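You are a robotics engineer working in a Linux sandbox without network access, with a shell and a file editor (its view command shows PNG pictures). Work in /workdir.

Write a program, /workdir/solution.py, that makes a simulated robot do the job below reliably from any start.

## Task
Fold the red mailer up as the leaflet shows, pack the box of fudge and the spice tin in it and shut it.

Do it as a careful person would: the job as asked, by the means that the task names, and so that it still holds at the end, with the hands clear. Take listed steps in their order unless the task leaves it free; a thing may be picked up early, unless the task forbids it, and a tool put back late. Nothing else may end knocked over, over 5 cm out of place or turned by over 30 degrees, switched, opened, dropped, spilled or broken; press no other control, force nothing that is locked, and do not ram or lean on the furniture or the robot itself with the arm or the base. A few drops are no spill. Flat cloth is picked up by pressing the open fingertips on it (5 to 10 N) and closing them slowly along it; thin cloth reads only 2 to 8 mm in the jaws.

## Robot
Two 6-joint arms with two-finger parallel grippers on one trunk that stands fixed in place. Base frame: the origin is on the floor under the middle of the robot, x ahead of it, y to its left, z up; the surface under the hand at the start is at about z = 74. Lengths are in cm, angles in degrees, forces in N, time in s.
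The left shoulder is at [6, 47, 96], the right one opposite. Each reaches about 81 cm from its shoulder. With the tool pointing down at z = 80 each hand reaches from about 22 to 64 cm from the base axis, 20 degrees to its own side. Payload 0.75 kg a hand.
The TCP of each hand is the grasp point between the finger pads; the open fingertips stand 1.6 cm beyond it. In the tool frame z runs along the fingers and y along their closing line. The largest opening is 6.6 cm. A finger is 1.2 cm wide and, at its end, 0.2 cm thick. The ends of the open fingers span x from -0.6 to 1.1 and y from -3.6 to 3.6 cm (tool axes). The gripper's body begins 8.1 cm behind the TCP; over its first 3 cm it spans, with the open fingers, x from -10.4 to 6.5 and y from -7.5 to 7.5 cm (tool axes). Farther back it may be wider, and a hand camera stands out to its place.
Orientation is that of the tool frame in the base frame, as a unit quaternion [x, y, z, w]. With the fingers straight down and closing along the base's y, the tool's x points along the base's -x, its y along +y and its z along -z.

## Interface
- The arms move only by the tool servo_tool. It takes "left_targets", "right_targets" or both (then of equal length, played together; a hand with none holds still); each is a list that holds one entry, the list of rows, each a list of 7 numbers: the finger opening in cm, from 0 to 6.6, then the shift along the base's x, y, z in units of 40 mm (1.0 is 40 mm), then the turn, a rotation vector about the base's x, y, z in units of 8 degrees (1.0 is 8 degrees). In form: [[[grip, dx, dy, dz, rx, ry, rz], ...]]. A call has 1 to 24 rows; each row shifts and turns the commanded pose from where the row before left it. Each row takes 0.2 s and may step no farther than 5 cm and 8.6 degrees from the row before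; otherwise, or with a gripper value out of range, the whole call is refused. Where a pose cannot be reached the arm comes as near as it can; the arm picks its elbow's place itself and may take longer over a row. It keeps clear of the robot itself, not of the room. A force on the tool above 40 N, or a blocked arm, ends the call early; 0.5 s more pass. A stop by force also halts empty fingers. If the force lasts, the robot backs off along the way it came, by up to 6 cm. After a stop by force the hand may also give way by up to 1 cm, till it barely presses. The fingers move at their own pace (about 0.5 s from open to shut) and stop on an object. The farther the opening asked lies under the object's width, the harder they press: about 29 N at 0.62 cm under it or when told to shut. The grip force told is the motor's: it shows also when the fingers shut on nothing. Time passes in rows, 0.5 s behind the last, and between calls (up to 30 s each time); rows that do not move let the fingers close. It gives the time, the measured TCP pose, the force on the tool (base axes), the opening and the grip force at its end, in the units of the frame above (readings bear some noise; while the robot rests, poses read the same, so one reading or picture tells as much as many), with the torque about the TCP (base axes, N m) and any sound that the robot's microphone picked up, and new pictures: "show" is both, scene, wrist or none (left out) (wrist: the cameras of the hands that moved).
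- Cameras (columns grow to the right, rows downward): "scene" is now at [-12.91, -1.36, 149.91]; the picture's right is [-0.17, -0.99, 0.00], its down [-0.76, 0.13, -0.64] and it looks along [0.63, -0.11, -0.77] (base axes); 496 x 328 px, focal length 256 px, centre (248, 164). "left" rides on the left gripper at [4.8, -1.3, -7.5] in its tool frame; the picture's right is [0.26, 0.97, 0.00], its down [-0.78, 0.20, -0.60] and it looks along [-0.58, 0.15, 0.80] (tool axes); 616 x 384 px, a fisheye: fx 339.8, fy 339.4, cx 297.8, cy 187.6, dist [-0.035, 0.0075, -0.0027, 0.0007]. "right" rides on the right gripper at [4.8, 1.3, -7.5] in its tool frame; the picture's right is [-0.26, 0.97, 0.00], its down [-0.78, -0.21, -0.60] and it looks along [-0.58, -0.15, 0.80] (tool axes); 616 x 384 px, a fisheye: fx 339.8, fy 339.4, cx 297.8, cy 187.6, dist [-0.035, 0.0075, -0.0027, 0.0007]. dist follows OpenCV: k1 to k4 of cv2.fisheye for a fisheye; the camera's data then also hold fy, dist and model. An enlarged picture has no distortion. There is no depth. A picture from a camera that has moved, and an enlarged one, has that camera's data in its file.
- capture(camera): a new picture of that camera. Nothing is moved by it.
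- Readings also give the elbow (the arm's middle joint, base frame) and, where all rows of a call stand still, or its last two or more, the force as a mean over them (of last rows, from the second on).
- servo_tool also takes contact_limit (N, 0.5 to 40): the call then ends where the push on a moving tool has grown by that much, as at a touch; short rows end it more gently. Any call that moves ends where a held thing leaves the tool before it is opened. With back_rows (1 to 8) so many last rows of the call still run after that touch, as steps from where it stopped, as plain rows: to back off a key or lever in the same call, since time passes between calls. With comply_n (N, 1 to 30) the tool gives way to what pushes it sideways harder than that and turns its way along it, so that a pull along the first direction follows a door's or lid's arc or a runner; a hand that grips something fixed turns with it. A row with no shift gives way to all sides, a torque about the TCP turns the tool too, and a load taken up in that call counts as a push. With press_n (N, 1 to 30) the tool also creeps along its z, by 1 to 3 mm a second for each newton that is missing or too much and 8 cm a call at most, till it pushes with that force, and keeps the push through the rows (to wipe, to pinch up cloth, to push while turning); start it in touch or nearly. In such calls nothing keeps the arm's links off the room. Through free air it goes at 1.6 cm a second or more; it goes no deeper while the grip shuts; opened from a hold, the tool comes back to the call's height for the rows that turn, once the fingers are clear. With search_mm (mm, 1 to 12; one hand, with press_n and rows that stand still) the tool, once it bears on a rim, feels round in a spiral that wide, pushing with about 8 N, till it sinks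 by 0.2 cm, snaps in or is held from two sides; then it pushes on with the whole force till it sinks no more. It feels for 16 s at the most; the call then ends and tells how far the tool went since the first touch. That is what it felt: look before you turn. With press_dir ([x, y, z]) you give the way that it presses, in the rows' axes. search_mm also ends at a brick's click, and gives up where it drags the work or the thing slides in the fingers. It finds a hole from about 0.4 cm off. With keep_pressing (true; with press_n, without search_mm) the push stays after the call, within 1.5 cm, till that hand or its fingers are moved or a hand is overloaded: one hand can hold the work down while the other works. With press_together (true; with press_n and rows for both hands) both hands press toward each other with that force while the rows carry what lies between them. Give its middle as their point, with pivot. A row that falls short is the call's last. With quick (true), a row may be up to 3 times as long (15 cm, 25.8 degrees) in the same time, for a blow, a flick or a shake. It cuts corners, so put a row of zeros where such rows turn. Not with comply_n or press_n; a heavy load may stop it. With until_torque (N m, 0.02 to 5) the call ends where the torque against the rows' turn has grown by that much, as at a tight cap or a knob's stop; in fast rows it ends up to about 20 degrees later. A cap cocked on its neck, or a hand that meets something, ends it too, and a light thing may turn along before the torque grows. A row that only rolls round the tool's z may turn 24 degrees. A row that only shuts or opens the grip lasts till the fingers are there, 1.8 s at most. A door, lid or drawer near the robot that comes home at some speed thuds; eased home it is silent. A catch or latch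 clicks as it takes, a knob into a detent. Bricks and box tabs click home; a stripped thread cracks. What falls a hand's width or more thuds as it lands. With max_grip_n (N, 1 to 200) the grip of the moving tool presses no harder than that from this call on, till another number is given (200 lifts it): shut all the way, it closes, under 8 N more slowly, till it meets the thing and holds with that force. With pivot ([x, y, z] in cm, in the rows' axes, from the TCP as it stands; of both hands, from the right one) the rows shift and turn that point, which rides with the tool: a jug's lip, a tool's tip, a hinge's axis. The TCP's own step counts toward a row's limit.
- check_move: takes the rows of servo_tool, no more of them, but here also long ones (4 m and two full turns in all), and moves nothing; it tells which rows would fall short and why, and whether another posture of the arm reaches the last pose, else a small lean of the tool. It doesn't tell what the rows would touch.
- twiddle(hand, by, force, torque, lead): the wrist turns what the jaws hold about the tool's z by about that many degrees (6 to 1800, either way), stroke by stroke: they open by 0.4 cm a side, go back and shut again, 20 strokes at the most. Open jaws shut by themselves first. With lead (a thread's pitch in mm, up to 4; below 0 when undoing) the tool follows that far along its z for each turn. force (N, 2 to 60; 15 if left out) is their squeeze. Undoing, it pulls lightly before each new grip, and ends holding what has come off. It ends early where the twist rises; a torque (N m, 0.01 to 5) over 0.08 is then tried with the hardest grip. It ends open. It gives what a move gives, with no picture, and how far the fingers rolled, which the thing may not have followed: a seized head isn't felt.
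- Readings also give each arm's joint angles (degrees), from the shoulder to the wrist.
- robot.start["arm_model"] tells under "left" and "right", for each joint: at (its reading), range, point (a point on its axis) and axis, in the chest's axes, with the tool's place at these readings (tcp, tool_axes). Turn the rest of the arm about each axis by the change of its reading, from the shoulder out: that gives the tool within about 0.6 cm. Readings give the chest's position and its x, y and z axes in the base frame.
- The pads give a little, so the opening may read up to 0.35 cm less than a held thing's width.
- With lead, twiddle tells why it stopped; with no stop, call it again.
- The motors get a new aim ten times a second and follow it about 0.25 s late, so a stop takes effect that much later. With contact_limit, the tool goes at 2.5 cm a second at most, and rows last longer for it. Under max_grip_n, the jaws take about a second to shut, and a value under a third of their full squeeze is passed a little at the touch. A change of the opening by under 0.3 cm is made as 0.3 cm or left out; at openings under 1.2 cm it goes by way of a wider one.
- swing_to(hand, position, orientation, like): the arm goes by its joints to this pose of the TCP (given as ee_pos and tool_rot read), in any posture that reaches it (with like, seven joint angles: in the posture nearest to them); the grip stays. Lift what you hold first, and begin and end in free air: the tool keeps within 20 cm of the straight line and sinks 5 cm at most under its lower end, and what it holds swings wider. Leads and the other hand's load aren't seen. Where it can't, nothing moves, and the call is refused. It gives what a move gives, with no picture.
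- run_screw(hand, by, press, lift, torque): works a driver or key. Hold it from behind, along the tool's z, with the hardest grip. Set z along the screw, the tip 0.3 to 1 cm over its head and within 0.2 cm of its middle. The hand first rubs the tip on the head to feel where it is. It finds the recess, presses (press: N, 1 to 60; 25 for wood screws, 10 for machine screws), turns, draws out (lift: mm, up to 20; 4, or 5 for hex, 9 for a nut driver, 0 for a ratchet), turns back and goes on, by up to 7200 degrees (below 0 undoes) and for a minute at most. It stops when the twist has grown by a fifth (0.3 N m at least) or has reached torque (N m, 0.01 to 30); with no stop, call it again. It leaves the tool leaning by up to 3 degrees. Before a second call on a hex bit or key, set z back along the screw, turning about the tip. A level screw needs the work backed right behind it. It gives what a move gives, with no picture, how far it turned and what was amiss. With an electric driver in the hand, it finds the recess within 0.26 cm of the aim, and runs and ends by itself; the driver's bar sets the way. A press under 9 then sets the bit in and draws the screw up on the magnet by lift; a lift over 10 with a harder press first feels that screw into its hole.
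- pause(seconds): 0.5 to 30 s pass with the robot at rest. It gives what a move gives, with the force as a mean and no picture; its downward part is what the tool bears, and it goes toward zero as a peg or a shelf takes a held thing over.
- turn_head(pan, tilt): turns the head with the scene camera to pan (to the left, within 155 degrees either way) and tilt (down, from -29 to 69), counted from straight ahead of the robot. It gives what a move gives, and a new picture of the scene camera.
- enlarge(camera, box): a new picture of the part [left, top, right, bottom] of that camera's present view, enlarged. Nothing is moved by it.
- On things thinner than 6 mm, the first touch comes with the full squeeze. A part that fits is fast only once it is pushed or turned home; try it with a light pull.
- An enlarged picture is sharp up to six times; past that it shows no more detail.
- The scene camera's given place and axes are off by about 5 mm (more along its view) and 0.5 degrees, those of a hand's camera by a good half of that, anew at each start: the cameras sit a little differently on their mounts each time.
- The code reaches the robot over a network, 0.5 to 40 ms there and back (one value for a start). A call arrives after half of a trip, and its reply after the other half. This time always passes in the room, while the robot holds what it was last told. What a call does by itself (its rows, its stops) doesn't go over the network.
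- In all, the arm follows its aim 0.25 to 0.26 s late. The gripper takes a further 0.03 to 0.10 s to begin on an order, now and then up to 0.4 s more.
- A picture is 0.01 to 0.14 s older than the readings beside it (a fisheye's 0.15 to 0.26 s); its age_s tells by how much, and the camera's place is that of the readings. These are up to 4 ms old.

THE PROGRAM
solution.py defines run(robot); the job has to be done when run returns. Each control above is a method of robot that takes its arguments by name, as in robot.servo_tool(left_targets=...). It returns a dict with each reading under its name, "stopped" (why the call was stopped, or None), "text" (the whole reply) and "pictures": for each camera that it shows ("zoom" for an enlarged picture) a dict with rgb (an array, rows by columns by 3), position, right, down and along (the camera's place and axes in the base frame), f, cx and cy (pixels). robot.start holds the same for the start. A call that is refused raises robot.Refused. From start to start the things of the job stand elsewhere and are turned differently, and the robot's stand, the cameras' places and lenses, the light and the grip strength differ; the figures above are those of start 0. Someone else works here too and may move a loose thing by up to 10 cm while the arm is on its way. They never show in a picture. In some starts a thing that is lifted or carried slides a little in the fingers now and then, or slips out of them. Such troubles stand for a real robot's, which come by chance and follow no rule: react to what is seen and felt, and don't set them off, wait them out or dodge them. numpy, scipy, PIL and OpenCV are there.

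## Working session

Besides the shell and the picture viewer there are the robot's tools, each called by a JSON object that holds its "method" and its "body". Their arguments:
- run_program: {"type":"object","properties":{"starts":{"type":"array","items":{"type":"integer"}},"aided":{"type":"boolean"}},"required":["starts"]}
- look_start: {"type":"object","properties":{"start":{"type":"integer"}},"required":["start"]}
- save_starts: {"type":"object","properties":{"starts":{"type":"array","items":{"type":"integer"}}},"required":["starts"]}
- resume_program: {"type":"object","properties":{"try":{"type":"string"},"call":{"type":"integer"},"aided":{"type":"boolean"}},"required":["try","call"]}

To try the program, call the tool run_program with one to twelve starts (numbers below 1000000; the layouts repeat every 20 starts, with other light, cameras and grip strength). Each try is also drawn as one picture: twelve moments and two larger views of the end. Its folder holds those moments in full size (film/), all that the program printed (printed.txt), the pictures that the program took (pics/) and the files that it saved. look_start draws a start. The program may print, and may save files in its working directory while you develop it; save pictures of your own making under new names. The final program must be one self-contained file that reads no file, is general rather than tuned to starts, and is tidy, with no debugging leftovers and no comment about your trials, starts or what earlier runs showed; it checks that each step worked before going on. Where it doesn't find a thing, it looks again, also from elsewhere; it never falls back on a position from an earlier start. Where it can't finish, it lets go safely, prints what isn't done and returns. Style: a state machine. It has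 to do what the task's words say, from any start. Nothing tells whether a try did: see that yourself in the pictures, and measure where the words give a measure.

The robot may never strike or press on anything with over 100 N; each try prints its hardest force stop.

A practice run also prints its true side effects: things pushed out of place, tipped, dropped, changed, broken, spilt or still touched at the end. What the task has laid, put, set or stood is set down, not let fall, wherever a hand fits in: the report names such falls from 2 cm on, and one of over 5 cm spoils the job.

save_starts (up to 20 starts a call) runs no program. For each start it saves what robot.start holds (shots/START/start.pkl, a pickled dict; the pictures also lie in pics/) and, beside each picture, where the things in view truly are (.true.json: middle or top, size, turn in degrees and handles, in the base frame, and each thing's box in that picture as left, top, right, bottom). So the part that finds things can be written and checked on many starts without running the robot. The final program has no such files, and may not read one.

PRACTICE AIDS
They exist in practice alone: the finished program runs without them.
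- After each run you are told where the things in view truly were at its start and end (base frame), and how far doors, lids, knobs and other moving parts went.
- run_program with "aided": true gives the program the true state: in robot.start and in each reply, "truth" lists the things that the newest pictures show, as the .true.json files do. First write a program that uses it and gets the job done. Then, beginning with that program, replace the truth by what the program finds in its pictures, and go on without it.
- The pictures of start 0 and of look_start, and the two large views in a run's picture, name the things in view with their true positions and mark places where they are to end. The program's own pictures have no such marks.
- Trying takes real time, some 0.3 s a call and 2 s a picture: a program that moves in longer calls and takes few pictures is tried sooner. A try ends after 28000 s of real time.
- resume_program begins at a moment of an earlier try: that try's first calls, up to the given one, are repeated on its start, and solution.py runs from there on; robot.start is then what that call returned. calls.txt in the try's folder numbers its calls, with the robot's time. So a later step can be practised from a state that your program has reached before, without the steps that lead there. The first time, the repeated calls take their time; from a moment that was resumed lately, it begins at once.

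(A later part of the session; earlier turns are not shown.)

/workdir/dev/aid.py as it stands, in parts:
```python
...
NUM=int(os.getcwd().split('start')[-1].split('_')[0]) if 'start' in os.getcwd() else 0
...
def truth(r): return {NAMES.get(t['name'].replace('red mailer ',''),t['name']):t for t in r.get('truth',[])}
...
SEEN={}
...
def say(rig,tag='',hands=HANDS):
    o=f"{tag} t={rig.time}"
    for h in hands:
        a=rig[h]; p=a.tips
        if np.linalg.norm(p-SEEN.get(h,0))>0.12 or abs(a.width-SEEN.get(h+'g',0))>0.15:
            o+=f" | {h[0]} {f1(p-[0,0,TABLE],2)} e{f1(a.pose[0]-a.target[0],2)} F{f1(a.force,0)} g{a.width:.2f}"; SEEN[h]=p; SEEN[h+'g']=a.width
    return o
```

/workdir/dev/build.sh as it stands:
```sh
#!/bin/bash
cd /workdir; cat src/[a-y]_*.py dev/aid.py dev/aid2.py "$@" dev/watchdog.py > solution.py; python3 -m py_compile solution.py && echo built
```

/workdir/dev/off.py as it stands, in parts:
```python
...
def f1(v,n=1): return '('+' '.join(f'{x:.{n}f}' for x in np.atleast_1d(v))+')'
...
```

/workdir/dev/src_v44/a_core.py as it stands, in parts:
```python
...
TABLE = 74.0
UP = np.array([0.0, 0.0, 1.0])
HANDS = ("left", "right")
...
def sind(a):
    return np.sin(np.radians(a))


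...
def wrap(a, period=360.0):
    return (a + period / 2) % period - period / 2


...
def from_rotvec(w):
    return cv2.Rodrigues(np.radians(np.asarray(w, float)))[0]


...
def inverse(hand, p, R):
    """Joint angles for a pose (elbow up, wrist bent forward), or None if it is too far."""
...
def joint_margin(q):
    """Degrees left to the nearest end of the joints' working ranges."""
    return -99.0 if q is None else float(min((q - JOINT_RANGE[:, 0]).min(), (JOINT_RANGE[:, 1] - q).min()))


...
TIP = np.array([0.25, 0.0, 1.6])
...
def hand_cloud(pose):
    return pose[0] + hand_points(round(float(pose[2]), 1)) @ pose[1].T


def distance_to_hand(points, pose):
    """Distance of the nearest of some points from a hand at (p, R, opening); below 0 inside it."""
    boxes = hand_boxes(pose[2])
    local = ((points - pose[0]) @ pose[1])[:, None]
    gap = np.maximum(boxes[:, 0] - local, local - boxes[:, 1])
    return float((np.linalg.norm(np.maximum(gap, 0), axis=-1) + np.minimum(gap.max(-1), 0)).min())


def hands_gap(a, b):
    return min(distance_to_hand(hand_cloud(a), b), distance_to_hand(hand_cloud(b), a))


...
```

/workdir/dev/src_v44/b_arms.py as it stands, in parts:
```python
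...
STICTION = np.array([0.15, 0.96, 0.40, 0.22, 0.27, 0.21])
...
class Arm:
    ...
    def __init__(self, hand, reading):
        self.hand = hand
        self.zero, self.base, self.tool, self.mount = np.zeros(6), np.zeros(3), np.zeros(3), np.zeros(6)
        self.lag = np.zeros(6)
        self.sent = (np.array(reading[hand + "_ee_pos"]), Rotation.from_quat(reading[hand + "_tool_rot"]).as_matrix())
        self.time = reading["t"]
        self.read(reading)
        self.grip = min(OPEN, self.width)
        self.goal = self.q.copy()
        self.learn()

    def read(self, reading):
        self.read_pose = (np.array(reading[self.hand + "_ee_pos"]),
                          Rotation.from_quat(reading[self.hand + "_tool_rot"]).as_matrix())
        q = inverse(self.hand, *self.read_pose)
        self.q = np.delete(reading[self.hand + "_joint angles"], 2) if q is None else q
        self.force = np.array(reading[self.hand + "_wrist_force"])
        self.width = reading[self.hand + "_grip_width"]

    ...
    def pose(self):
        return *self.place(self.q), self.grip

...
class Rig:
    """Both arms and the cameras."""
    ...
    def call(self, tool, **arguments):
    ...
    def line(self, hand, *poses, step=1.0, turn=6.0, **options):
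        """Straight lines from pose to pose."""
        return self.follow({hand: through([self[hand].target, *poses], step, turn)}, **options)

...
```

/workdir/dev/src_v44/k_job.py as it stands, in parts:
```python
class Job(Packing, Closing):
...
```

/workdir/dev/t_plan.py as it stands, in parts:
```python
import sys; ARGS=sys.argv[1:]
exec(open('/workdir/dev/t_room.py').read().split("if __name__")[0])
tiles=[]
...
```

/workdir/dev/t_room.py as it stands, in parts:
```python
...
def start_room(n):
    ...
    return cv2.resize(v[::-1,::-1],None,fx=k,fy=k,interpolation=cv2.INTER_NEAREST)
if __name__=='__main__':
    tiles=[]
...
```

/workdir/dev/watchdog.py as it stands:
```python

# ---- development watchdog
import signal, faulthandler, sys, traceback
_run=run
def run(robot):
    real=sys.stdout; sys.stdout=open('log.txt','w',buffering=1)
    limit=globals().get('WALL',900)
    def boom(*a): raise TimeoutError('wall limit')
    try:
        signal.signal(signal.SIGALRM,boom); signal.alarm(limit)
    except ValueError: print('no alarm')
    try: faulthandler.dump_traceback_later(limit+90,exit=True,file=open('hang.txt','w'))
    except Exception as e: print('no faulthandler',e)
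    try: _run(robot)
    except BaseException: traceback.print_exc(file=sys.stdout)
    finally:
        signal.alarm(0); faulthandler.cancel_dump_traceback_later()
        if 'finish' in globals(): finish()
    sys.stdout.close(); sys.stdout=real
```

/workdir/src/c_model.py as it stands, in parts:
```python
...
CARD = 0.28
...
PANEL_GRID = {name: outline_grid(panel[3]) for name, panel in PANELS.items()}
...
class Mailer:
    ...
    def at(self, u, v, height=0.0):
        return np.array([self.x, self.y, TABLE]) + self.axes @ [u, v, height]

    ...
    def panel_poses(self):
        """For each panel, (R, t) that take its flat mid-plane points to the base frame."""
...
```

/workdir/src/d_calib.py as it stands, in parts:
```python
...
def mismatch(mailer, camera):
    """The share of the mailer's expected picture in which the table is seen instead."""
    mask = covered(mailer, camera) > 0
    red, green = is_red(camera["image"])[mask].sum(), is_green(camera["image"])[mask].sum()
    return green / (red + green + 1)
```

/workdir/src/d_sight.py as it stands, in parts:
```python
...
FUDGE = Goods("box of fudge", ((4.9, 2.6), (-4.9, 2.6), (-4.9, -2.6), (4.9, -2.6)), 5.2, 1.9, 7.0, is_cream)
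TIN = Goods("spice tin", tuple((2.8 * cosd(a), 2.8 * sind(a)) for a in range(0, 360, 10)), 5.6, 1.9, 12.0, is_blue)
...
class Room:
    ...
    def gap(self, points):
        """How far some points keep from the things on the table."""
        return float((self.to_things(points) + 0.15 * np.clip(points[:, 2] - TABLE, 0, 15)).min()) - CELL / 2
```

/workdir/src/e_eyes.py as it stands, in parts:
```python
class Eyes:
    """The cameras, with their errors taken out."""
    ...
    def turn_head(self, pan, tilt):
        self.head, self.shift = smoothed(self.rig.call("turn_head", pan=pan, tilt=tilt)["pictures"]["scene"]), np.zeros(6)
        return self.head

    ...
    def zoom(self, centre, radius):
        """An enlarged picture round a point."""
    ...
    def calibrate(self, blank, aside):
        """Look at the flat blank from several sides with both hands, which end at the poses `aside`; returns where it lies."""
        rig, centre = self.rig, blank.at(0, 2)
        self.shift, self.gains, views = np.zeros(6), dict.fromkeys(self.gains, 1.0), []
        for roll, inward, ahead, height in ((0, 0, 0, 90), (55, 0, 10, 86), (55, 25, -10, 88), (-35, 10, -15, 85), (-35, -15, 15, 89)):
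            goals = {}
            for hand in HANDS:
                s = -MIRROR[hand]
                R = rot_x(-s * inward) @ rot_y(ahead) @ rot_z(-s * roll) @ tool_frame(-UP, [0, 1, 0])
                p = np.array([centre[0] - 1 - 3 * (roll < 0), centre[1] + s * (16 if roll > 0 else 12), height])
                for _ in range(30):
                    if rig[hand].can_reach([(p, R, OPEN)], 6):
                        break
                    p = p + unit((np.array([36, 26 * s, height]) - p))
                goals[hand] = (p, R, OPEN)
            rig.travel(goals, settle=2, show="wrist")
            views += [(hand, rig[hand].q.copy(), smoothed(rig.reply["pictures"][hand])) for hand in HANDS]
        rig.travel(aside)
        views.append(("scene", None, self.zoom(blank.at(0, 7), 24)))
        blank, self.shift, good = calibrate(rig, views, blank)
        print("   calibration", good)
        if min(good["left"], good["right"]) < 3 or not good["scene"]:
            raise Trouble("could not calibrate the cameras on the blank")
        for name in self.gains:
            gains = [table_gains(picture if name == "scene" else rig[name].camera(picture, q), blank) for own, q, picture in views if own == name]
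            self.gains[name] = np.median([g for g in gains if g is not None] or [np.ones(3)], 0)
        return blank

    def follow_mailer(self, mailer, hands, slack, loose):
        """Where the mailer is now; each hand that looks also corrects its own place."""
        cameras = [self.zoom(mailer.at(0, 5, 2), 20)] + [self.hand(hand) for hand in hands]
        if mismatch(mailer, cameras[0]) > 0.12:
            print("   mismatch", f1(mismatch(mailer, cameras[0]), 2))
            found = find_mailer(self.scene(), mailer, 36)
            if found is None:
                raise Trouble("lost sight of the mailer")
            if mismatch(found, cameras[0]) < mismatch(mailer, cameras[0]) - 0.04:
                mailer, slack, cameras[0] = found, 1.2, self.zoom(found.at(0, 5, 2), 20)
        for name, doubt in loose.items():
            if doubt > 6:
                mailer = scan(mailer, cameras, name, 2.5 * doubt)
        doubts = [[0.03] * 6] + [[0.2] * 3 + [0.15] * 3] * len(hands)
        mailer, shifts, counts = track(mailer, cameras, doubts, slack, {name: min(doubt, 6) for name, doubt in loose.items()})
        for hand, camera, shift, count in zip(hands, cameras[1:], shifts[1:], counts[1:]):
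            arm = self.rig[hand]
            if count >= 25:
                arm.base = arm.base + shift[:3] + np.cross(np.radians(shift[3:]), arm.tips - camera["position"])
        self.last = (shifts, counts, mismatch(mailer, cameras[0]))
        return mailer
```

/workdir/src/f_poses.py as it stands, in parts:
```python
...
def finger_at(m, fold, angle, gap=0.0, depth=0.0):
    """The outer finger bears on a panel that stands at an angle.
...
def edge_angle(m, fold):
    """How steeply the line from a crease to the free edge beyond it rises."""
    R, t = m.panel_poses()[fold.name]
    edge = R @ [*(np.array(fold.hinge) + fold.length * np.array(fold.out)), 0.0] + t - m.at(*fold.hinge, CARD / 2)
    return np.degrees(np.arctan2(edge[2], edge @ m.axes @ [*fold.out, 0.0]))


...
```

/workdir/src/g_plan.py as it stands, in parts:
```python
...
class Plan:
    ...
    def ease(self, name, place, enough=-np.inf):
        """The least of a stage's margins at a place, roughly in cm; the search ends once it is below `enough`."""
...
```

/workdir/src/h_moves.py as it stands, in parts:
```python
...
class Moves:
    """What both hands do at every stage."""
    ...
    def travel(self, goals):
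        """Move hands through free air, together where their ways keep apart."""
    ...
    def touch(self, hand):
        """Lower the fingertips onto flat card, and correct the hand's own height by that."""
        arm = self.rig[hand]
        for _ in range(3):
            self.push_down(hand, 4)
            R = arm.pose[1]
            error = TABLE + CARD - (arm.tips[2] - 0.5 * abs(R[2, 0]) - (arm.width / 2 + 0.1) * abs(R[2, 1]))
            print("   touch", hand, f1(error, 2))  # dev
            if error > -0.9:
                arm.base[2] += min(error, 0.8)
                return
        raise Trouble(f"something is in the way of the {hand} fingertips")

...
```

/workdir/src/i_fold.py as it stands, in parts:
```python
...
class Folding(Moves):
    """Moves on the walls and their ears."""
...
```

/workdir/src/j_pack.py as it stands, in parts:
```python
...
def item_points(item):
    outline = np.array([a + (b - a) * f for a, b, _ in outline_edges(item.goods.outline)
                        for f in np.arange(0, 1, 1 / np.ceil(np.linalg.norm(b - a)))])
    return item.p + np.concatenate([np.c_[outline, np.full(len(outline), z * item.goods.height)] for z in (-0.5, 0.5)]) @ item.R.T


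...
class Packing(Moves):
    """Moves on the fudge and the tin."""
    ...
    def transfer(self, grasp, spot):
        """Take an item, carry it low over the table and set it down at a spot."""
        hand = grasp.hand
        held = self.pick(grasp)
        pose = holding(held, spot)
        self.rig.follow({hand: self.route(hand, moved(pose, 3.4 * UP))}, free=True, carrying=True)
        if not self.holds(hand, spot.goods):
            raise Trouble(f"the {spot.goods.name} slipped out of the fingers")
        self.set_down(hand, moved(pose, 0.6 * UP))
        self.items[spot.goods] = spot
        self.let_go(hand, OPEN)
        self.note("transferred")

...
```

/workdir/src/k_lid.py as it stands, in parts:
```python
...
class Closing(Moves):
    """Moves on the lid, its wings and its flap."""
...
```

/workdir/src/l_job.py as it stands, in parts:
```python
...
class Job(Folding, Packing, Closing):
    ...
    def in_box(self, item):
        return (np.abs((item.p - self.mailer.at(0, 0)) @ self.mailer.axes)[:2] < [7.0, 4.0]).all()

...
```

```bash
cd /workdir && python3 - <<'EOF'
import re
s=open('src/e_eyes.py').read()
s=s.replace('print("   calibration", good)\n','print("   calibration", good)  # dev\n').replace('2))\n            found','2))  # dev\n            found').replace('mismatch(mailer, cameras[0]))\n        return','mismatch(mailer, cameras[0]))  # dev\n        return')
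open('src/e_eyes.py','w').write(s)
EOF
grep -n "# dev" src/e_eyes.py
cat > dev/aid2.py <<'EOF'

_report=report
def report(r,tag=''):
    T=truth(r)
    for n in ('box of fudge','spice tin'):
        if n in T:
            M=(*T[n]['centre'],T[n].get('yaw'),T[n].get('tilt'))
            if SEEN.get(n)!=M: tag+=f' || {n[-3:]}={M}'; SEEN[n]=M
    _report(r,tag)
def _note(self,tag):
    o=say(self.rig,tag)
    if tag in globals().get('PICTURES',()) or globals().get('PICTURES')=='all': self.eyes.zoom(self.mailer.at(0,4,3),17)
    report(self.rig.reply,o)
_look=Moves.look
def _look2(self,*hands,**k):
    old=self.mailer
    try: _look(self,*hands,**k)
    finally:
        m=self.mailer; sh,cnt,mis=getattr(self.eyes,'last',([],[],0)); T=truth(self.rig.reply); M=T.get('red mailer')
        o=f"   look {''.join(h[0] for h in hands)} {m.x:.2f} {m.y:.2f} {m.yaw:.1f} moved {m.x-old.x:.2f} {m.y-old.y:.2f} {m.yaw-old.yaw:.1f} n={cnt} mis={mis:.2f} "+' '.join(f1(s[:3],2) for s in sh[1:])
        if M: o+=f" ERR {m.x-M['centre'][0]:.2f} {m.y-M['centre'][1]:.2f} {wrap(m.yaw-M['yaw']):.1f}"
        o+=' '+', '.join(f"{n} {m.angles[n]:.0f}/{T.get(n,{}).get('now','?')}" for n in k.get('loose') or {})
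        report(self.rig.reply,o)
Moves.note=_note; Moves.look=_look2
CALLS=[0]
class _P(pickle.Pickler):
    def persistent_id(self,o):
        if o is FUDGE: return 'FUDGE'
        if o is TIN: return 'TIN'
        if o is ROBOT: return 'ROBOT'
        if isinstance(o,type) and globals().get(o.__name__) is o: return o.__name__
class _U(pickle.Unpickler):
    def persistent_load(self,pid): return globals()[pid]
def mark(J,tag):
    rig=J.rig; rig.call('pause',seconds=0.5); t=rig.reply['t']; m=J.mailer
    print('#### MARK',tag,'t',t,'call',CALLS[0],'wall',round(time.time()-T0),'cpu',round(time.process_time()),m and f1([m.x,m.y,m.yaw]),flush=True); rig.reply=None
    with open(f'/workdir/dev/state/{NUM}_{t:.1f}.pkl','wb') as f: _P(f).dump((J,tag,CALLS[0]))
import time, glob, functools
T0=time.time()
def _marked(f):
    @functools.wraps(f)
    def g(self):
        if self.room and not globals().pop('RESUMED',0): mark(self,f.__name__)
        return f(self)
    return g
STATES=[n for n,f in vars(Job).items() if callable(f) and f.__doc__ and f.__doc__[0].islower()]
for _n in STATES: setattr(Job,_n,_marked(getattr(Job,_n)))
def run(robot):
    global ROBOT,RESUMED
    ROBOT=robot; t=robot.start['t']
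    if t==0: J=Job(Rig(robot))
    else:
        f=min(glob.glob(f'/workdir/dev/state/{NUM}_*.pkl'),key=lambda f: abs(float(f.split('_')[-1][:-4])-t)); print('resuming',f,t)
        J,tag,CALLS[0]=_U(open(f,'rb')).load(); J.rig.reply=robot.start; RESUMED=1
        for a in J.rig.arms.values(): a.read(robot.start)
        if 'on_resume' in globals(): on_resume(J)
        first=J.survey
        def again():
            del J.survey
            return getattr(J,tag)
        J.survey=again
    J.run(); print('END t',J.rig.time,'calls',CALLS[0],'wall',round(time.time()-T0))
_call=Rig.call
def _logged(self,tool,**a):
    r=_call(self,tool,**a); CALLS[0]+=1
    odd=[l for l in r.get('text','').split('\n') if l.strip() and not any(l.startswith(k) for k in ('t:','left_','right_','chest','head','left joints','right joints','picture','stops so far')) and 'it has an f, cx' not in l and l.strip()!='taken']
    if odd or globals().get('VERBOSE'):
        hs=[h for h in HANDS if h+'_targets' in a]
        print(f"   [{tool} t={r.get('t')} rows={len(a[hs[0]+'_targets'][0]) if hs else 0}]",*[f"{h[0]} tips={self[h].tips} F={self[h].force} g={self[h].width}" for h in hs],*['\n      >> '+l[:400] for l in odd])
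    return r
Rig.call=_logged
_survey=Job.survey
@functools.wraps(_survey)
def _survey2(self):
    n=_survey(self); m=self.mailer
    report(self.rig.reply,f'surveyed {f1([m.x,m.y,m.yaw],2)} '+' '.join(f1([*i.p[:2],i.yaw]) for i in self.items.values()))
    print('   places',{k:f1([p.x,p.y,p.yaw],0)+f'{self.plan.ease(k,p):.1f}' for k,p in self.plan.places.items()})
    print('   zero',*[f1(self.rig[h].zero)+f1(self.rig[h].base) for h in HANDS])
    return n
Job.survey=_survey2
_recover=Job.recover
def _recover2(self):
    import traceback,sys
    print('   at',' > '.join(f'{f.name}' for f in traceback.extract_tb(sys.exc_info()[2])[1:] if f.name not in('g','_look2')))
    self.note('trouble')
    if globals().get('STOP'): raise SystemExit
    _recover(self)
Job.recover=_recover2
EOF
echo 'WALL=9000' > dev/e0.py
cat > dev/fake.py <<'EOF'
# kinematic stand-in for the robot, to catch program, reach and clearance errors offline
exec(open('/workdir/dev/t_room.py').read().split("if __name__")[0])
import traceback
V=len(sys.argv)>2
class Fake:
    def __init__(s,start):
        s.start=start; s.t=0; s.r={k:v for k,v in s.start.items() if k!='pictures'}; s.n=0
        s.pose={h:(np.array(s.r[h+'_ee_pos']),Rotation.from_quat(s.r[h+'_tool_rot']).as_matrix()) for h in HANDS}
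        s.reset()
    def reset(s): s.mingap=9; s.minplat=9; s.minroom=9; s.minjoint=99; s.near={}
    def reply(s):
        for h in HANDS: s.r[h+'_ee_pos']=list(s.pose[h][0]); s.r[h+'_tool_rot']=list(Rotation.from_matrix(s.pose[h][1]).as_quat())
        s.n+=1; return {**s.r,'t':round(s.t,1),'stopped':None,'text':''}
    def servo_tool(s,left_targets=None,right_targets=None,**kw):
        T={'left':left_targets,'right':right_targets}; n=len((left_targets or right_targets)[0]); assert n<=24
        for k in range(n):
            for h in HANDS:
                if T[h]:
                    r=np.array(T[h][0][k]); assert np.linalg.norm(r[1:4])*4<5 and np.linalg.norm(r[4:])*8<8.6 and 0<=r[0]<=6.6,r
                    s.pose[h]=(s.pose[h][0]+4*r[1:4],from_rotvec(8*r[4:])@s.pose[h][1]); s.r[h+'_grip_width']=r[0]
                    if kw.get('press_n') and k==0:
                        p,R=s.pose[h]; z=(p+R@TIP)[2]-TABLE-CARD-0.5*abs(R[2,0])-(r[0]/2+0.1)*abs(R[2,1])
                        if 0<z<1.5: s.pose[h]=(p-z*UP,R)
            P=[(*s.pose[h],s.r[h+'_grip_width']) for h in HANDS]; s.mingap=min(s.mingap,hands_gap(*P)); s.minplat=min(s.minplat,*map(platform_gap,P))
            s.minjoint=min(s.minjoint,*[joint_margin(inverse(h,*s.pose[h])) for h in HANDS])
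            if J.room: s.minroom=min(s.minroom,*[J.room.gap(hand_cloud(p)) for p in P])
            for h,p in zip(HANDS,P):
                for it in J.items.values():
                    if T[h] and not J.in_box(it):
                        d=distance_to_hand(item_points(it),p)
                        if d<0.3: s.near[h[0]+':'+it.goods.name]=round(min(d,s.near.get(h[0]+':'+it.goods.name,9)),1)
                if V and T[h] and J.mailer:
                    for nm,(R,t) in J.mailer.panel_poses().items():
                        if R[2,2]<0.9:
                            d=distance_to_hand(PANEL_GRID[nm]@R.T+t,p)-CARD/2
                            if d<0.4: s.near[h[0]+':'+nm]=round(min(d,s.near.get(h[0]+':'+nm,9)),1)
        s.t+=0.2*n+0.5; return s.reply()
    def pause(s,seconds): s.t+=seconds; return s.reply()
STICTION[:]=0
sag=lambda h,q: np.zeros(6)
_print=print
def print(*a,**k):
    if not str(a[0]).startswith(('   touch','   seen')): _print(*a,**k)
def fnote(self,tag=''):
    bad=fake.mingap<0.5 or fake.minplat<0.9 or fake.minroom<0.3 or fake.minjoint<2 or fake.near
    if V or bad: print('  ',tag,'t',round(fake.t),'gap',round(fake.mingap,1),'plat',round(fake.minplat,1),'room',round(fake.minroom,1),'joint',round(fake.minjoint),fake.near or '',f1([self.mailer.x,self.mailer.y,self.mailer.yaw]))
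    fake.reset()
    if tag=='dragged': self.rig.clicks+=1
    if tag=='sliding': global SL; SL+=1
    if tag=='drawn': L=sys._getframe(1).f_locals; WORLD[L['item'].goods]=L['end']; print('   drawn',f1(L['item'].p),f1(L['end'].p))
    if tag=='transferred': L=sys._getframe(1).f_locals; WORLD[L['spot'].goods]=L['spot']
Moves.note=fnote
def flift(self,hand,fold,last,force):
    first=max(0,edge_angle(self.mailer,fold))
    self.rig.line(hand,*[finger_at(self.mailer,fold,a,0,min(1.2,fold.length*sind(first)-0.3)*(first>0)+0.3*(first==0)*-1) for a in np.linspace(first,last,4)]); self.note('lifted'); return True
Folding.lift_edge=flift
def flook(self,*a,**k): global LOOKS; LOOKS+=1+len(a)
Moves.look=flook
Moves.check_pinch=lambda *a: None
Packing.sight_from=lambda s,h,i,r: i
Packing.holds=lambda *a: True
Packing.in_hand=lambda s,h,held: held
def fsearch(self,wanted):
    self.rig.travel(ASIDE)
    for g in wanted: self.items[g]=WORLD[g]
Packing.search=fsearch
Eyes.turn_head=lambda s,*a: cam
Eyes.scene=lambda s: cam
Eyes.calibrate=lambda s,b,a: b
_rec=Job.recover
def frec(self):
    print('   at',' > '.join(f'{f.name}' for f in traceback.extract_tb(sys.exc_info()[2])[1:])); raise StopIteration
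Job.recover=frec
_pl=Closing.press_lid
Closing.press_lid=lambda s: min(_pl(s),7)
for n in eval(sys.argv[1]):
    S,cam,m,items,room=start_room(n); WORLD={i.goods:i for i in items}; fake=Fake(S); J=Job(Rig(fake)); LOOKS=SL=0; t0=time.time()
    print('== layout',n,f1([m.x,m.y,m.yaw]))
    try: J.run()
    except StopIteration: pass
    print('   t',round(fake.t),'calls',fake.n,'pics',LOOKS,'slides',SL,'cpu',round(time.time()-t0),flush=True)
EOF
timeout 550 python3 dev/fake.py "[13]" v 2>&1 | cut -c1-230
```

```text
52:        print("   calibration", good)  # dev
64:            print("   mismatch", f1(mismatch(mailer, cameras[0]), 2))  # dev
79:        self.last = (shifts, counts, mismatch(mailer, cameras[0]))  # dev
== layout 13 (31.5 8.5 -51.0)
   sliding t 24 gap 9 plat 9 room 9 joint 10  (31.5 8.5 -51.0)
   pinned t 39 gap 9 plat 9 room 9 joint 11  (33.0 6.0 -50.0)
   lifted t 46 gap 3.1 plat 3.6 room 9 joint 24  (33.0 6.0 -50.0)
   pinned t 56 gap 3.1 plat 3.8 room 9 joint 18  (33.0 6.0 -50.0)
   lifted t 59 gap 6.5 plat 3.4 room 9 joint 18  (33.0 6.0 -50.0)
   creased t 94 gap 1.9 plat 5.8 room 9 joint 12  (33.0 6.0 -50.0)
   wall pinched t 106 gap 1.9 plat 7.6 room 9 joint 12 {'r:front': -0.2, 'r:front ear R': 0.1} (33.0 6.0 -50.0)
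   carried t 112 gap 9 plat 2.9 room 9 joint 10 {'r:front': -0.9, 'r:front ear R': 0.1} (34.5 6.0 -95.0)
   ear pinched t 122 gap 2.8 plat 2.8 room 9 joint 10 {'l:front ear L': -0.5, 'l:front': -0.4} (34.5 6.0 -95.0)
   carried t 127 gap 2.8 plat 2.9 room 9 joint 10 {'r:front': -0.1, 'r:front ear R': 0.1, 'l:front': -0.8, 'l:front ear L': -0.6} (34.5 6.0 -85.0)
   ear pinched t 137 gap 2.8 plat 2.8 room 9 joint 11 {'r:front ear R': -0.5, 'r:front': -0.4} (34.5 6.0 -85.0)
   carried t 144 gap 2.8 plat 3.1 room 9 joint 10 {'l:front': -0.4, 'l:front ear L': -0.3, 'r:front': -0.8, 'r:front ear R': -0.6} (34.5 6.0 -95.0)
   pinned t 157 gap 1.5 plat 3.1 room 9 joint 10 {'r:front': -0.4, 'r:front ear R': -0.3} (34.5 6.0 -95.0)
   lifted t 165 gap 7.2 plat 9 room 9 joint 22  (34.5 6.0 -95.0)
   lifted t 169 gap 6.3 plat 9 room 9 joint 21  (34.5 6.0 -95.0)
   creased t 177 gap 1.7 plat 9 room 9 joint 9  (34.5 6.0 -95.0)
   pinned t 194 gap 1.7 plat 9 room 9 joint 9  (34.5 6.0 -95.0)
   lifted t 202 gap 7.2 plat 9 room 9 joint 18  (34.5 6.0 -95.0)
   lifted t 206 gap 6.3 plat 9 room 9 joint 18  (34.5 6.0 -95.0)
   creased t 214 gap 1.7 plat 9 room 9 joint 18  (34.5 6.0 -95.0)
   ears pinched t 240 gap 0.8 plat 9 room 9 joint 7 {'l:back ear L': -0.4, 'r:back ear R': -0.4} (34.5 6.0 -95.0)
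   back wall t 243 gap 2.0 plat 6.5 room 9 joint 9 {'l:back ear L': -0.1, 'r:back ear R': -0.1} (34.5 6.0 -95.0)
   carried t 245 gap 2.0 plat 6.5 room 9 joint 21 {'l:back ear L': -0.6, 'r:back ear R': -0.7} (36.0 6.0 -85.0)
   ears pinched t 255 gap 2.0 plat 6.5 room 9 joint 11 {'l:back ear L': -0.1} (36.0 6.0 -85.0)
   astride t 270 gap 2.4 plat 4.7 room 9 joint 12 {'r:back ear R': -0.1} (36.0 6.0 -85.0)
   back wall t 275 gap 1.6 plat 3.3 room 9 joint 12 {'l:back ear L': -0.1, 'l:front ear L': 0.3} (36.0 6.0 -85.0)
   clamped t 282 gap 1.6 plat 3.3 room 9 joint 18 {'r:front ear R': -0.8, 'r:back ear R': -0.1} (36.0 6.0 -85.0)
   lifted t 292 gap 2.0 plat 3.3 room 9 joint 14 {'l:back ear L': -0.1, 'l:front ear L': 0.3} (36.0 6.0 -85.0)
   lifted t 297 gap 9 plat 3.6 room 9 joint 14  (36.0 6.0 -85.0)
   raised t 305 gap 2.3 plat 3.9 room 9 joint 19  (36.0 6.0 -85.0)
   top folded t 315 gap 0.7 plat 4.3 room 9 joint 19 {'l:front ear L': 0.1} (36.0 6.0 -85.0)
   side raised t 318 gap 1.0 plat 4.3 room 9 joint 19 {'l:front ear L': 0.1} (36.0 6.0 -85.0)
   down t 331 gap 0.8 plat 3.5 room 9 joint 12 {'l:inner L': -1.3, 'l:outer L': -0.0, 'l:top L': 0.0} (36.0 6.0 -85.0)
   rolled t 338 gap 0.8 plat 3.4 room 9 joint 19 {'l:outer L': 0.0, 'l:top L': 0.0, 'l:inner L': -1.3, 'l:back ear L': 0.1, 'l:front ear L': 0.1} (36.0 6.0 -85.0)
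   squeezed t 342 gap 2.3 plat 3.4 room 9 joint 19 {'l:back ear L': -0.2, 'l:front ear L': -0.5, 'l:outer L': -0.6, 'l:top L': -0.6, 'l:inner L': -1.0} (36.0 6.0 -85.0)
   dragged t 344 gap 2.3 plat 3.1 room 9 joint 19 {'l:back ear L': -0.3, 'l:front ear L': -0.8, 'l:outer L': -0.6, 'l:top L': -0.6, 'l:inner L': -1.3} (36.0 6.0 -85.0)
   clamped t 376 gap 2.6 plat 3.1 room 9 joint 19 {'r:back ear R': -0.1, 'r:front ear R': -0.1, 'l:back ear L': -0.2, 'l:front ear L': -0.6, 'l:outer L': -0.5, 'l:top L': -1.0, 'l:inner L': -1.0} (36.0 6.0 -85.0)
   lifted t 390 gap 9 plat 3.4 room 9 joint 20  (36.0 6.0 -85.0)
   lifted t 395 gap 9 plat 3.4 room 9 joint 20  (36.0 6.0 -85.0)
   raised t 403 gap 2.3 plat 3.4 room 9 joint 24  (36.0 6.0 -85.0)
   top folded t 413 gap 0.7 plat 3.4 room 9 joint 26 {'r:front ear R': 0.3} (36.0 6.0 -85.0)
   side raised t 416 gap 1.0 plat 3.4 room 9 joint 26 {'r:front ear R': 0.3} (36.0 6.0 -85.0)
   down t 429 gap 0.8 plat 3.4 room 9 joint 17 {'r:inner R': -1.3, 'r:outer R': -0.0, 'r:top R': 0.0} (36.0 6.0 -85.0)
   rolled t 436 gap 0.8 plat 3.4 room 9 joint 17 {'r:outer R': 0.0, 'r:top R': 0.0, 'r:inner R': -1.3, 'r:back ear R': 0.1, 'r:front ear R': 0.1} (36.0 6.0 -85.0)
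   squeezed t 443 gap 2.3 plat 3.4 room 9 joint 20 {'l:back ear L': -0.1, 'l:front ear L': -0.1, 'l:outer L': -0.5, 'l:top L': -0.5, 'l:inner L': -0.5, 'r:back ear R': -0.1, 'r:front ear R': -0.5, 'r:outer R': -0.6, 'r:top R': -0.
   dragged t 445 gap 5.4 plat 4.4 room 9 joint 20 {'r:back ear R': -0.4, 'r:front ear R': -0.8, 'r:outer R': -0.6, 'r:top R': -0.6, 'r:inner R': -1.3} (36.0 6.0 -85.0)
   carried t 473 gap 2.6 plat 3.9 room 9 joint 20 {'r:back ear R': -0.2, 'r:front ear R': -0.6, 'r:outer R': -0.3, 'r:top R': -1.0, 'r:inner R': -1.0, 'l:back ear L': 0.1, 'l:front ear L': -0.3, 'l:outer L': -0.5, 'l:top L': -0.5,
   on table t 501 gap 9 plat 3.9 room 9 joint 18 {'l:back ear L': 0.1, 'l:front ear L': -0.1, 'l:outer L': -0.5, 'l:top L': -0.5, 'l:inner L': -0.5, 'r:wing R': -0.2} (36.0 0.0 -85.0)
   gripped t 505 gap 9 plat 9 room 9 joint 20 {'r:wing R': -0.2} (36.0 0.0 -85.0)
   set down t 516 gap 9 plat 4.1 room 9 joint 15 {'r:wing R': -0.2} (36.0 0.0 -85.0)
   packed t 521 gap 9 plat 4.1 room 9 joint 15  (36.0 0.0 -85.0)
   shift spice tin right 27.0 (59.1 -10.1 75.0) to (56.0 -17.0 75.0) (61.0) for right
   on table t 541 gap 9 plat 6.3 room 3.7 joint 8  (36.0 0.0 -85.0)
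   gripped t 544 gap 9 plat 9 room 3.7 joint 8  (36.0 0.0 -85.0)
   set down t 550 gap 9 plat 9 room 5.0 joint 9  (36.0 0.0 -85.0)
   transferred t 555 gap 9 plat 9 room 8.9 joint 18  (36.0 0.0 -85.0)
   on table t 563 gap 9 plat 9 room 7.9 joint 13  (36.0 0.0 -85.0)
   gripped t 567 gap 9 plat 9 room 7.9 joint 13  (36.0 0.0 -85.0)
   set down t 588 gap 9 plat 4.2 room 7.9 joint 13  (36.0 0.0 -85.0)
   packed t 592 gap 9 plat 4.2 room 9 joint 14  (36.0 0.0 -85.0)
   carried t 617 gap 9 plat 3.9 room 9 joint 21 {'l:back ear L': -0.2, 'l:front ear L': -0.2, 'l:outer L': -0.5, 'l:top L': -0.5, 'l:inner L': -0.6, 'l:wing L': 0.3} (36.0 0.0 -90.0)
   lid held t 641 gap 9 plat 4.5 room 9 joint 25 {'l:back ear L': 0.1, 'l:front ear L': -0.1, 'l:outer L': -0.5, 'l:top L': -0.5, 'l:inner L': -0.5, 'l:lid': -0.1, 'l:wing L': -0.1} (36.0 0.0 -90.0)
   wing pinched t 657 gap 9 plat 9 room 9 joint 27 {'r:wing R': -0.4, 'r:lid': -0.4} (36.0 0.0 -90.0)
   lid left t 660 gap 9 plat 9 room 9 joint 25 {'l:lid': -0.1, 'l:wing L': -0.1} (36.0 0.0 -90.0)
   wing pinched t 668 gap 9 plat 9 room 9 joint 25 {'l:wing L': -0.4, 'l:lid': 0.1} (36.0 0.0 -90.0)
   lid left t 671 gap 9 plat 9 room 9 joint 25 {'l:lid': 0.1, 'l:wing L': 0.1} (36.0 0.0 -90.0)
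   flap t 688 gap 4.1 plat 9 room 9 joint 10 {'l:flap': -0.3, 'l:lid': -0.0} (36.0 0.0 -90.0)
   lid left t 692 gap 4.1 plat 9 room 9 joint 25 {'r:lid': -0.4, 'r:wing R': -0.4, 'r:flap': 0.2} (36.0 0.0 -90.0)
   wall top held t 701 gap 4.3 plat 6.2 room 9 joint 10 {'r:outer R': 0.4, 'r:top R': 0.4} (36.0 0.0 -90.0)
   lowering t 703 gap 3.5 plat 6.2 room 9 joint 10 {'l:lid': -0.6, 'l:flap': -0.6} (36.0 0.0 -90.0)
   lowering t 705 gap 2.6 plat 6.2 room 9 joint 10 {'l:flap': -0.8} (36.0 0.0 -90.0)
   lowering t 707 gap 2.0 plat 6.2 room 9 joint 10 {'l:flap': -1.0} (36.0 0.0 -90.0)
   shutting t 708 gap 2.0 plat 6.2 room 9 joint 10 {'l:flap': -1.1} (36.0 0.0 -90.0)
   shutting t 710 gap 2.0 plat 6.2 room 9 joint 10 {'l:flap': -1.1} (36.0 0.0 -90.0)
   pressed t 745 gap 2.0 plat 6.2 room 9 joint 10 {'l:flap': -1.1, 'r:lid': 0.2, 'r:outer R': 0.4, 'r:top R': 0.4, 'r:wing R': 0.2, 'l:lid': -0.3} (36.0 0.0 -90.0)
The mailer is folded, packed and shut.
   t 749 calls 319 pics 49 slides 1 cpu 16
```

```bash
cd /workdir && (timeout 570 python3 dev/fake.py "range(0,10)" > /tmp/f0.txt 2>&1 & timeout 570 python3 dev/fake.py "range(10,20)" > /tmp/f1.txt 2>&1; wait); cat /tmp/f0.txt /tmp/f1.txt | cut -c1-200
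```

```text
== layout 0 (36.5 13.0 -60.0)
   shift box of fudge right 13.0 (46.4 -17.6 75.0) to (50.0 -21.0 75.0) (60.6) for right
The mailer is folded, packed and shut.
   t 757 calls 319 pics 49 slides 1 cpu 12
== layout 1 (23.5 22.0 -88.0)
   shift spice tin left 13.0 (46.8 4.1 75.0) to (46.0 43.0 75.0) (24.3) for left
   shift box of fudge right 13.0 (49.4 -10.2 75.0) to (40.0 -1.0 75.0) (83.5) for left
   shift box of fudge left 13.0 (40.0 -1.0 75.0) to (36.0 45.0 75.0) (56.2) for left
Trouble at 'fold the front wall up': found no way to slide the blank.
   at front_wall > bring > slide > slide_ways
   t 110 calls 55 pics 1 slides 0 cpu 5
== layout 2 (42.0 14.0 -65.0)
   shift box of fudge right 13.0 (36.7 -13.6 75.0) to (32.0 -5.0 75.0) (88.2) for left
   shift box of fudge left 13.0 (32.0 -5.0 75.0) to (44.0 39.0 75.0) (-41.9) for left
Trouble at 'pack the fudge and the tin': the spice tin is out of reach.
   at pack_goods > shift > draw_near
   t 554 calls 246 pics 38 slides 1 cpu 8
== layout 3 (40.0 19.5 -68.0)
   shift box of fudge left 13.0 (36.0 -2.6 75.0) to (42.0 45.0 75.0) (-33.2) for left
Trouble at 'set the goods aside': the spice tin is out of reach.
   at clear_table > shift > draw_near
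   t 45 calls 20 pics 0 slides 0 cpu 3
== layout 4 (23.0 5.5 -100.0)
   shift spice tin right 13.0 (35.0 -18.5 75.0) to (52.0 -21.0 75.0) (59.5) for right
   shift box of fudge right 20.0 (46.7 -13.1 75.0) to (40.0 -1.0 75.0) (83.5) for left
   shift box of fudge left 13.0 (40.0 -1.0 75.0) to (46.0 35.0 75.0) (13.3) for left
The mailer is folded, packed and shut.
   t 842 calls 362 pics 51 slides 2 cpu 17
== layout 5 (29.0 9.0 -55.0)
   shift spice tin right 20.0 (54.0 -5.1 75.0) to (54.0 -15.0 75.0) (63.7) for right
   shift box of fudge right 13.0 (42.2 -18.6 75.0) to (36.0 -3.0 75.0) (85.7) for left
   shift box of fudge left 13.0 (36.0 -3.0 75.0) to (34.0 37.0 75.0) (10.3) for left
The mailer is folded, packed and shut.
   t 841 calls 357 pics 49 slides 1 cpu 14
== layout 6 (24.0 14.0 -87.0)
   shift box of fudge left 13.0 (40.4 -4.8 75.0) to (40.0 37.0 75.0) (13.6) for left
   shift spice tin right 13.0 (52.3 -6.3 75.0) to (54.0 -13.0 75.0) (65.3) for right
The mailer is folded, packed and shut.
   t 837 calls 350 pics 51 slides 2 cpu 14
== layout 7 (36.0 18.0 -80.0)
   shift spice tin right 13.0 (40.7 -13.2 75.0) to (52.0 -17.0 75.0) (63.1) for right
   drawn t 48 gap 9 plat 9 room 6.2 joint 0  (36.0 18.0 -80.0)
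   drawn (60.3 -8.1 75.0) (45.5 -5.7 75.0)
   shift box of fudge right 13.0 (45.5 -5.7 75.0) to (40.0 -1.0 75.0) (83.5) for left
   on table t 70 gap 9 plat 9 room 9 joint 1  (36.0 18.0 -80.0)
   shift box of fudge left 13.0 (40.0 -1.0 75.0) to (46.0 41.0 75.0) (21.5) for left
The mailer is folded, packed and shut.
   t 845 calls 362 pics 49 slides 1 cpu 13
== layout 8 (28.0 -1.5 -118.0)
   shift spice tin right 13.0 (42.5 -28.7 75.0) to (40.0 -33.0 75.0) (-7.6) for right
Trouble at 'set the goods aside': found no free way for the right hand.
   at clear_table > shift > transfer > pick > come_down > travel > route
   t 9 calls 3 pics 0 slides 0 cpu 3
== layout 9 (36.0 18.5 -123.0)
   shift box of fudge right 13.0 (41.1 -9.7 75.0) to (36.0 -3.0 75.0) (85.7) for left
   shift box of fudge left 13.0 (36.0 -3.0 75.0) to (62.0 31.0 75.0) (-45.9) for left
   shift spice tin right 13.0 (53.4 -7.6 75.0) to (40.0 -1.0 75.0) (83.5) for left
   shift spice tin left 13.0 (40.0 -1.0 75.0) to (28.0 41.0 75.0) (-75.3) for left
The mailer is folded, packed and shut.
   t 810 calls 358 pics 48 slides 1 cpu 12
== layout 10 (32.5 23.0 -88.0)
   shift box of fudge right 13.0 (44.4 -1.9 75.0) to (40.0 -1.0 75.0) (83.5) for left
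   shift box of fudge left 13.0 (40.0 -1.0 75.0) to (44.0 45.0 75.0) (-63.0) for left
   shift spice tin right 20.0 (53.8 -3.9 75.0) to (40.0 -1.0 75.0) (83.5) for left
   shift spice tin left 13.0 (40.0 -1.0 75.0) to (34.0 53.0 75.0) (72.1) for left
Trouble at 'fold the front ears in': the hands would meet.
   at front_ears > release_front_wall > rise > follow > check
   t 287 calls 131 pics 11 slides 1 cpu 8
== layout 11 (42.0 8.5 -170.0)
   shift spice tin right 13.0 (49.4 -21.6 75.0) to (52.0 -41.0 75.0) (37.4) for right
   shift box of fudge right 13.0 (45.7 -31.1 75.0) to (60.0 -47.0 75.0) (30.0) for right
Trouble at 'pack the fudge and the tin': found no free way for the right hand.
   at pack_goods > pack > route
   t 624 calls 268 pics 38 slides 2 cpu 12
== layout 12 (40.5 21.0 -155.0)
   shift box of fudge left 13.0 (25.4 -4.3 75.0) to (58.0 43.0 75.0) (-34.4) for left
The mailer is folded, packed and shut.
   t 790 calls 332 pics 51 slides 2 cpu 14
== layout 13 (31.5 8.5 -51.0)
   shift spice tin right 27.0 (59.1 -10.1 75.0) to (56.0 -17.0 75.0) (61.0) for right
The mailer is folded, packed and shut.
   t 749 calls 319 pics 49 slides 1 cpu 12
== layout 14 (24.0 4.5 -88.0)
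   shift box of fudge right 13.0 (39.0 -13.5 75.0) to (36.0 -3.0 75.0) (85.7) for left
   shift box of fudge left 13.0 (36.0 -3.0 75.0) to (36.0 37.0 75.0) (11.6) for left
Trouble at 'fold the front wall up': found no way to slide the blank.
   at front_wall > bring > slide > slide_ways
   t 78 calls 37 pics 1 slides 0 cpu 5
== layout 15 (27.5 22.5 -89.0)
   shift box of fudge left 20.0 (33.9 -5.0 75.0) to (56.0 37.0 75.0) (-41.3) for left
   shift spice tin left 20.0 (52.4 3.9 75.0) to (46.0 43.0 75.0) (24.3) for left
The mailer is folded, packed and shut.
   t 806 calls 339 pics 49 slides 1 cpu 15
== layout 16 (30.0 20.0 -70.0)
   shift box of fudge right 20.0 (51.1 -2.8 75.0) to (40.0 -1.0 75.0) (83.5) for left
   shift box of fudge left 13.0 (40.0 -1.0 75.0) to (36.0 43.0 75.0) (22.4) for left
   shift spice tin right 13.0 (48.5 -12.3 75.0) to (40.0 -1.0 75.0) (83.5) for left
   shift spice tin left 13.0 (40.0 -1.0 75.0) to (50.0 43.0 75.0) (24.8) for left
The mailer is folded, packed and shut.
   t 853 calls 365 pics 48 slides 1 cpu 13
== layout 17 (37.5 24.5 -82.0)
   shift box of fudge right 13.0 (34.9 -10.7 75.0) to (32.0 -5.0 75.0) (88.2) for left
   shift box of fudge left 13.0 (32.0 -5.0 75.0) to (48.0 47.0 75.0) (-60.0) for left
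   shift spice tin right 13.0 (47.6 -8.2 75.0) to (40.0 -1.0 75.0) (83.5) for left
   shift spice tin left 13.0 (40.0 -1.0 75.0) to (36.0 53.0 75.0) (41.3) for left
The mailer is folded, packed and shut.
   t 815 calls 351 pics 47 slides 1 cpu 13
== layout 18 (33.5 13.0 -103.0)
   shift box of fudge right 13.0 (38.4 -12.9 75.0) to (32.0 -5.0 75.0) (88.2) for left
   shift box of fudge left 13.0 (32.0 -5.0 75.0) to (48.0 37.0 75.0) (-73.4) for left
   shift spice tin right 13.0 (53.7 -12.4 75.0) to (54.0 -15.0 75.0) (63.7) for right
The mailer is folded, packed and shut.
   t 820 calls 354 pics 49 slides 1 cpu 12
== layout 19 (29.0 22.0 -80.0)
   shift box of fudge right 13.0 (31.6 -6.5 75.0) to (32.0 -3.0 75.0) (89.4) for left
   shift box of fudge left 13.0 (32.0 -3.0 75.0) to (40.0 45.0 75.0) (26.6) for left
   shift spice tin left 27.0 (50.5 -0.5 75.0) to (58.0 39.0 75.0) (21.3) for left
The mailer is folded, packed and shut.
   t 795 calls 343 pics 48 slides 1 cpu 13
```

```bash
cd /workdir && dev/build.sh dev/e0.py
```

```text
built
```

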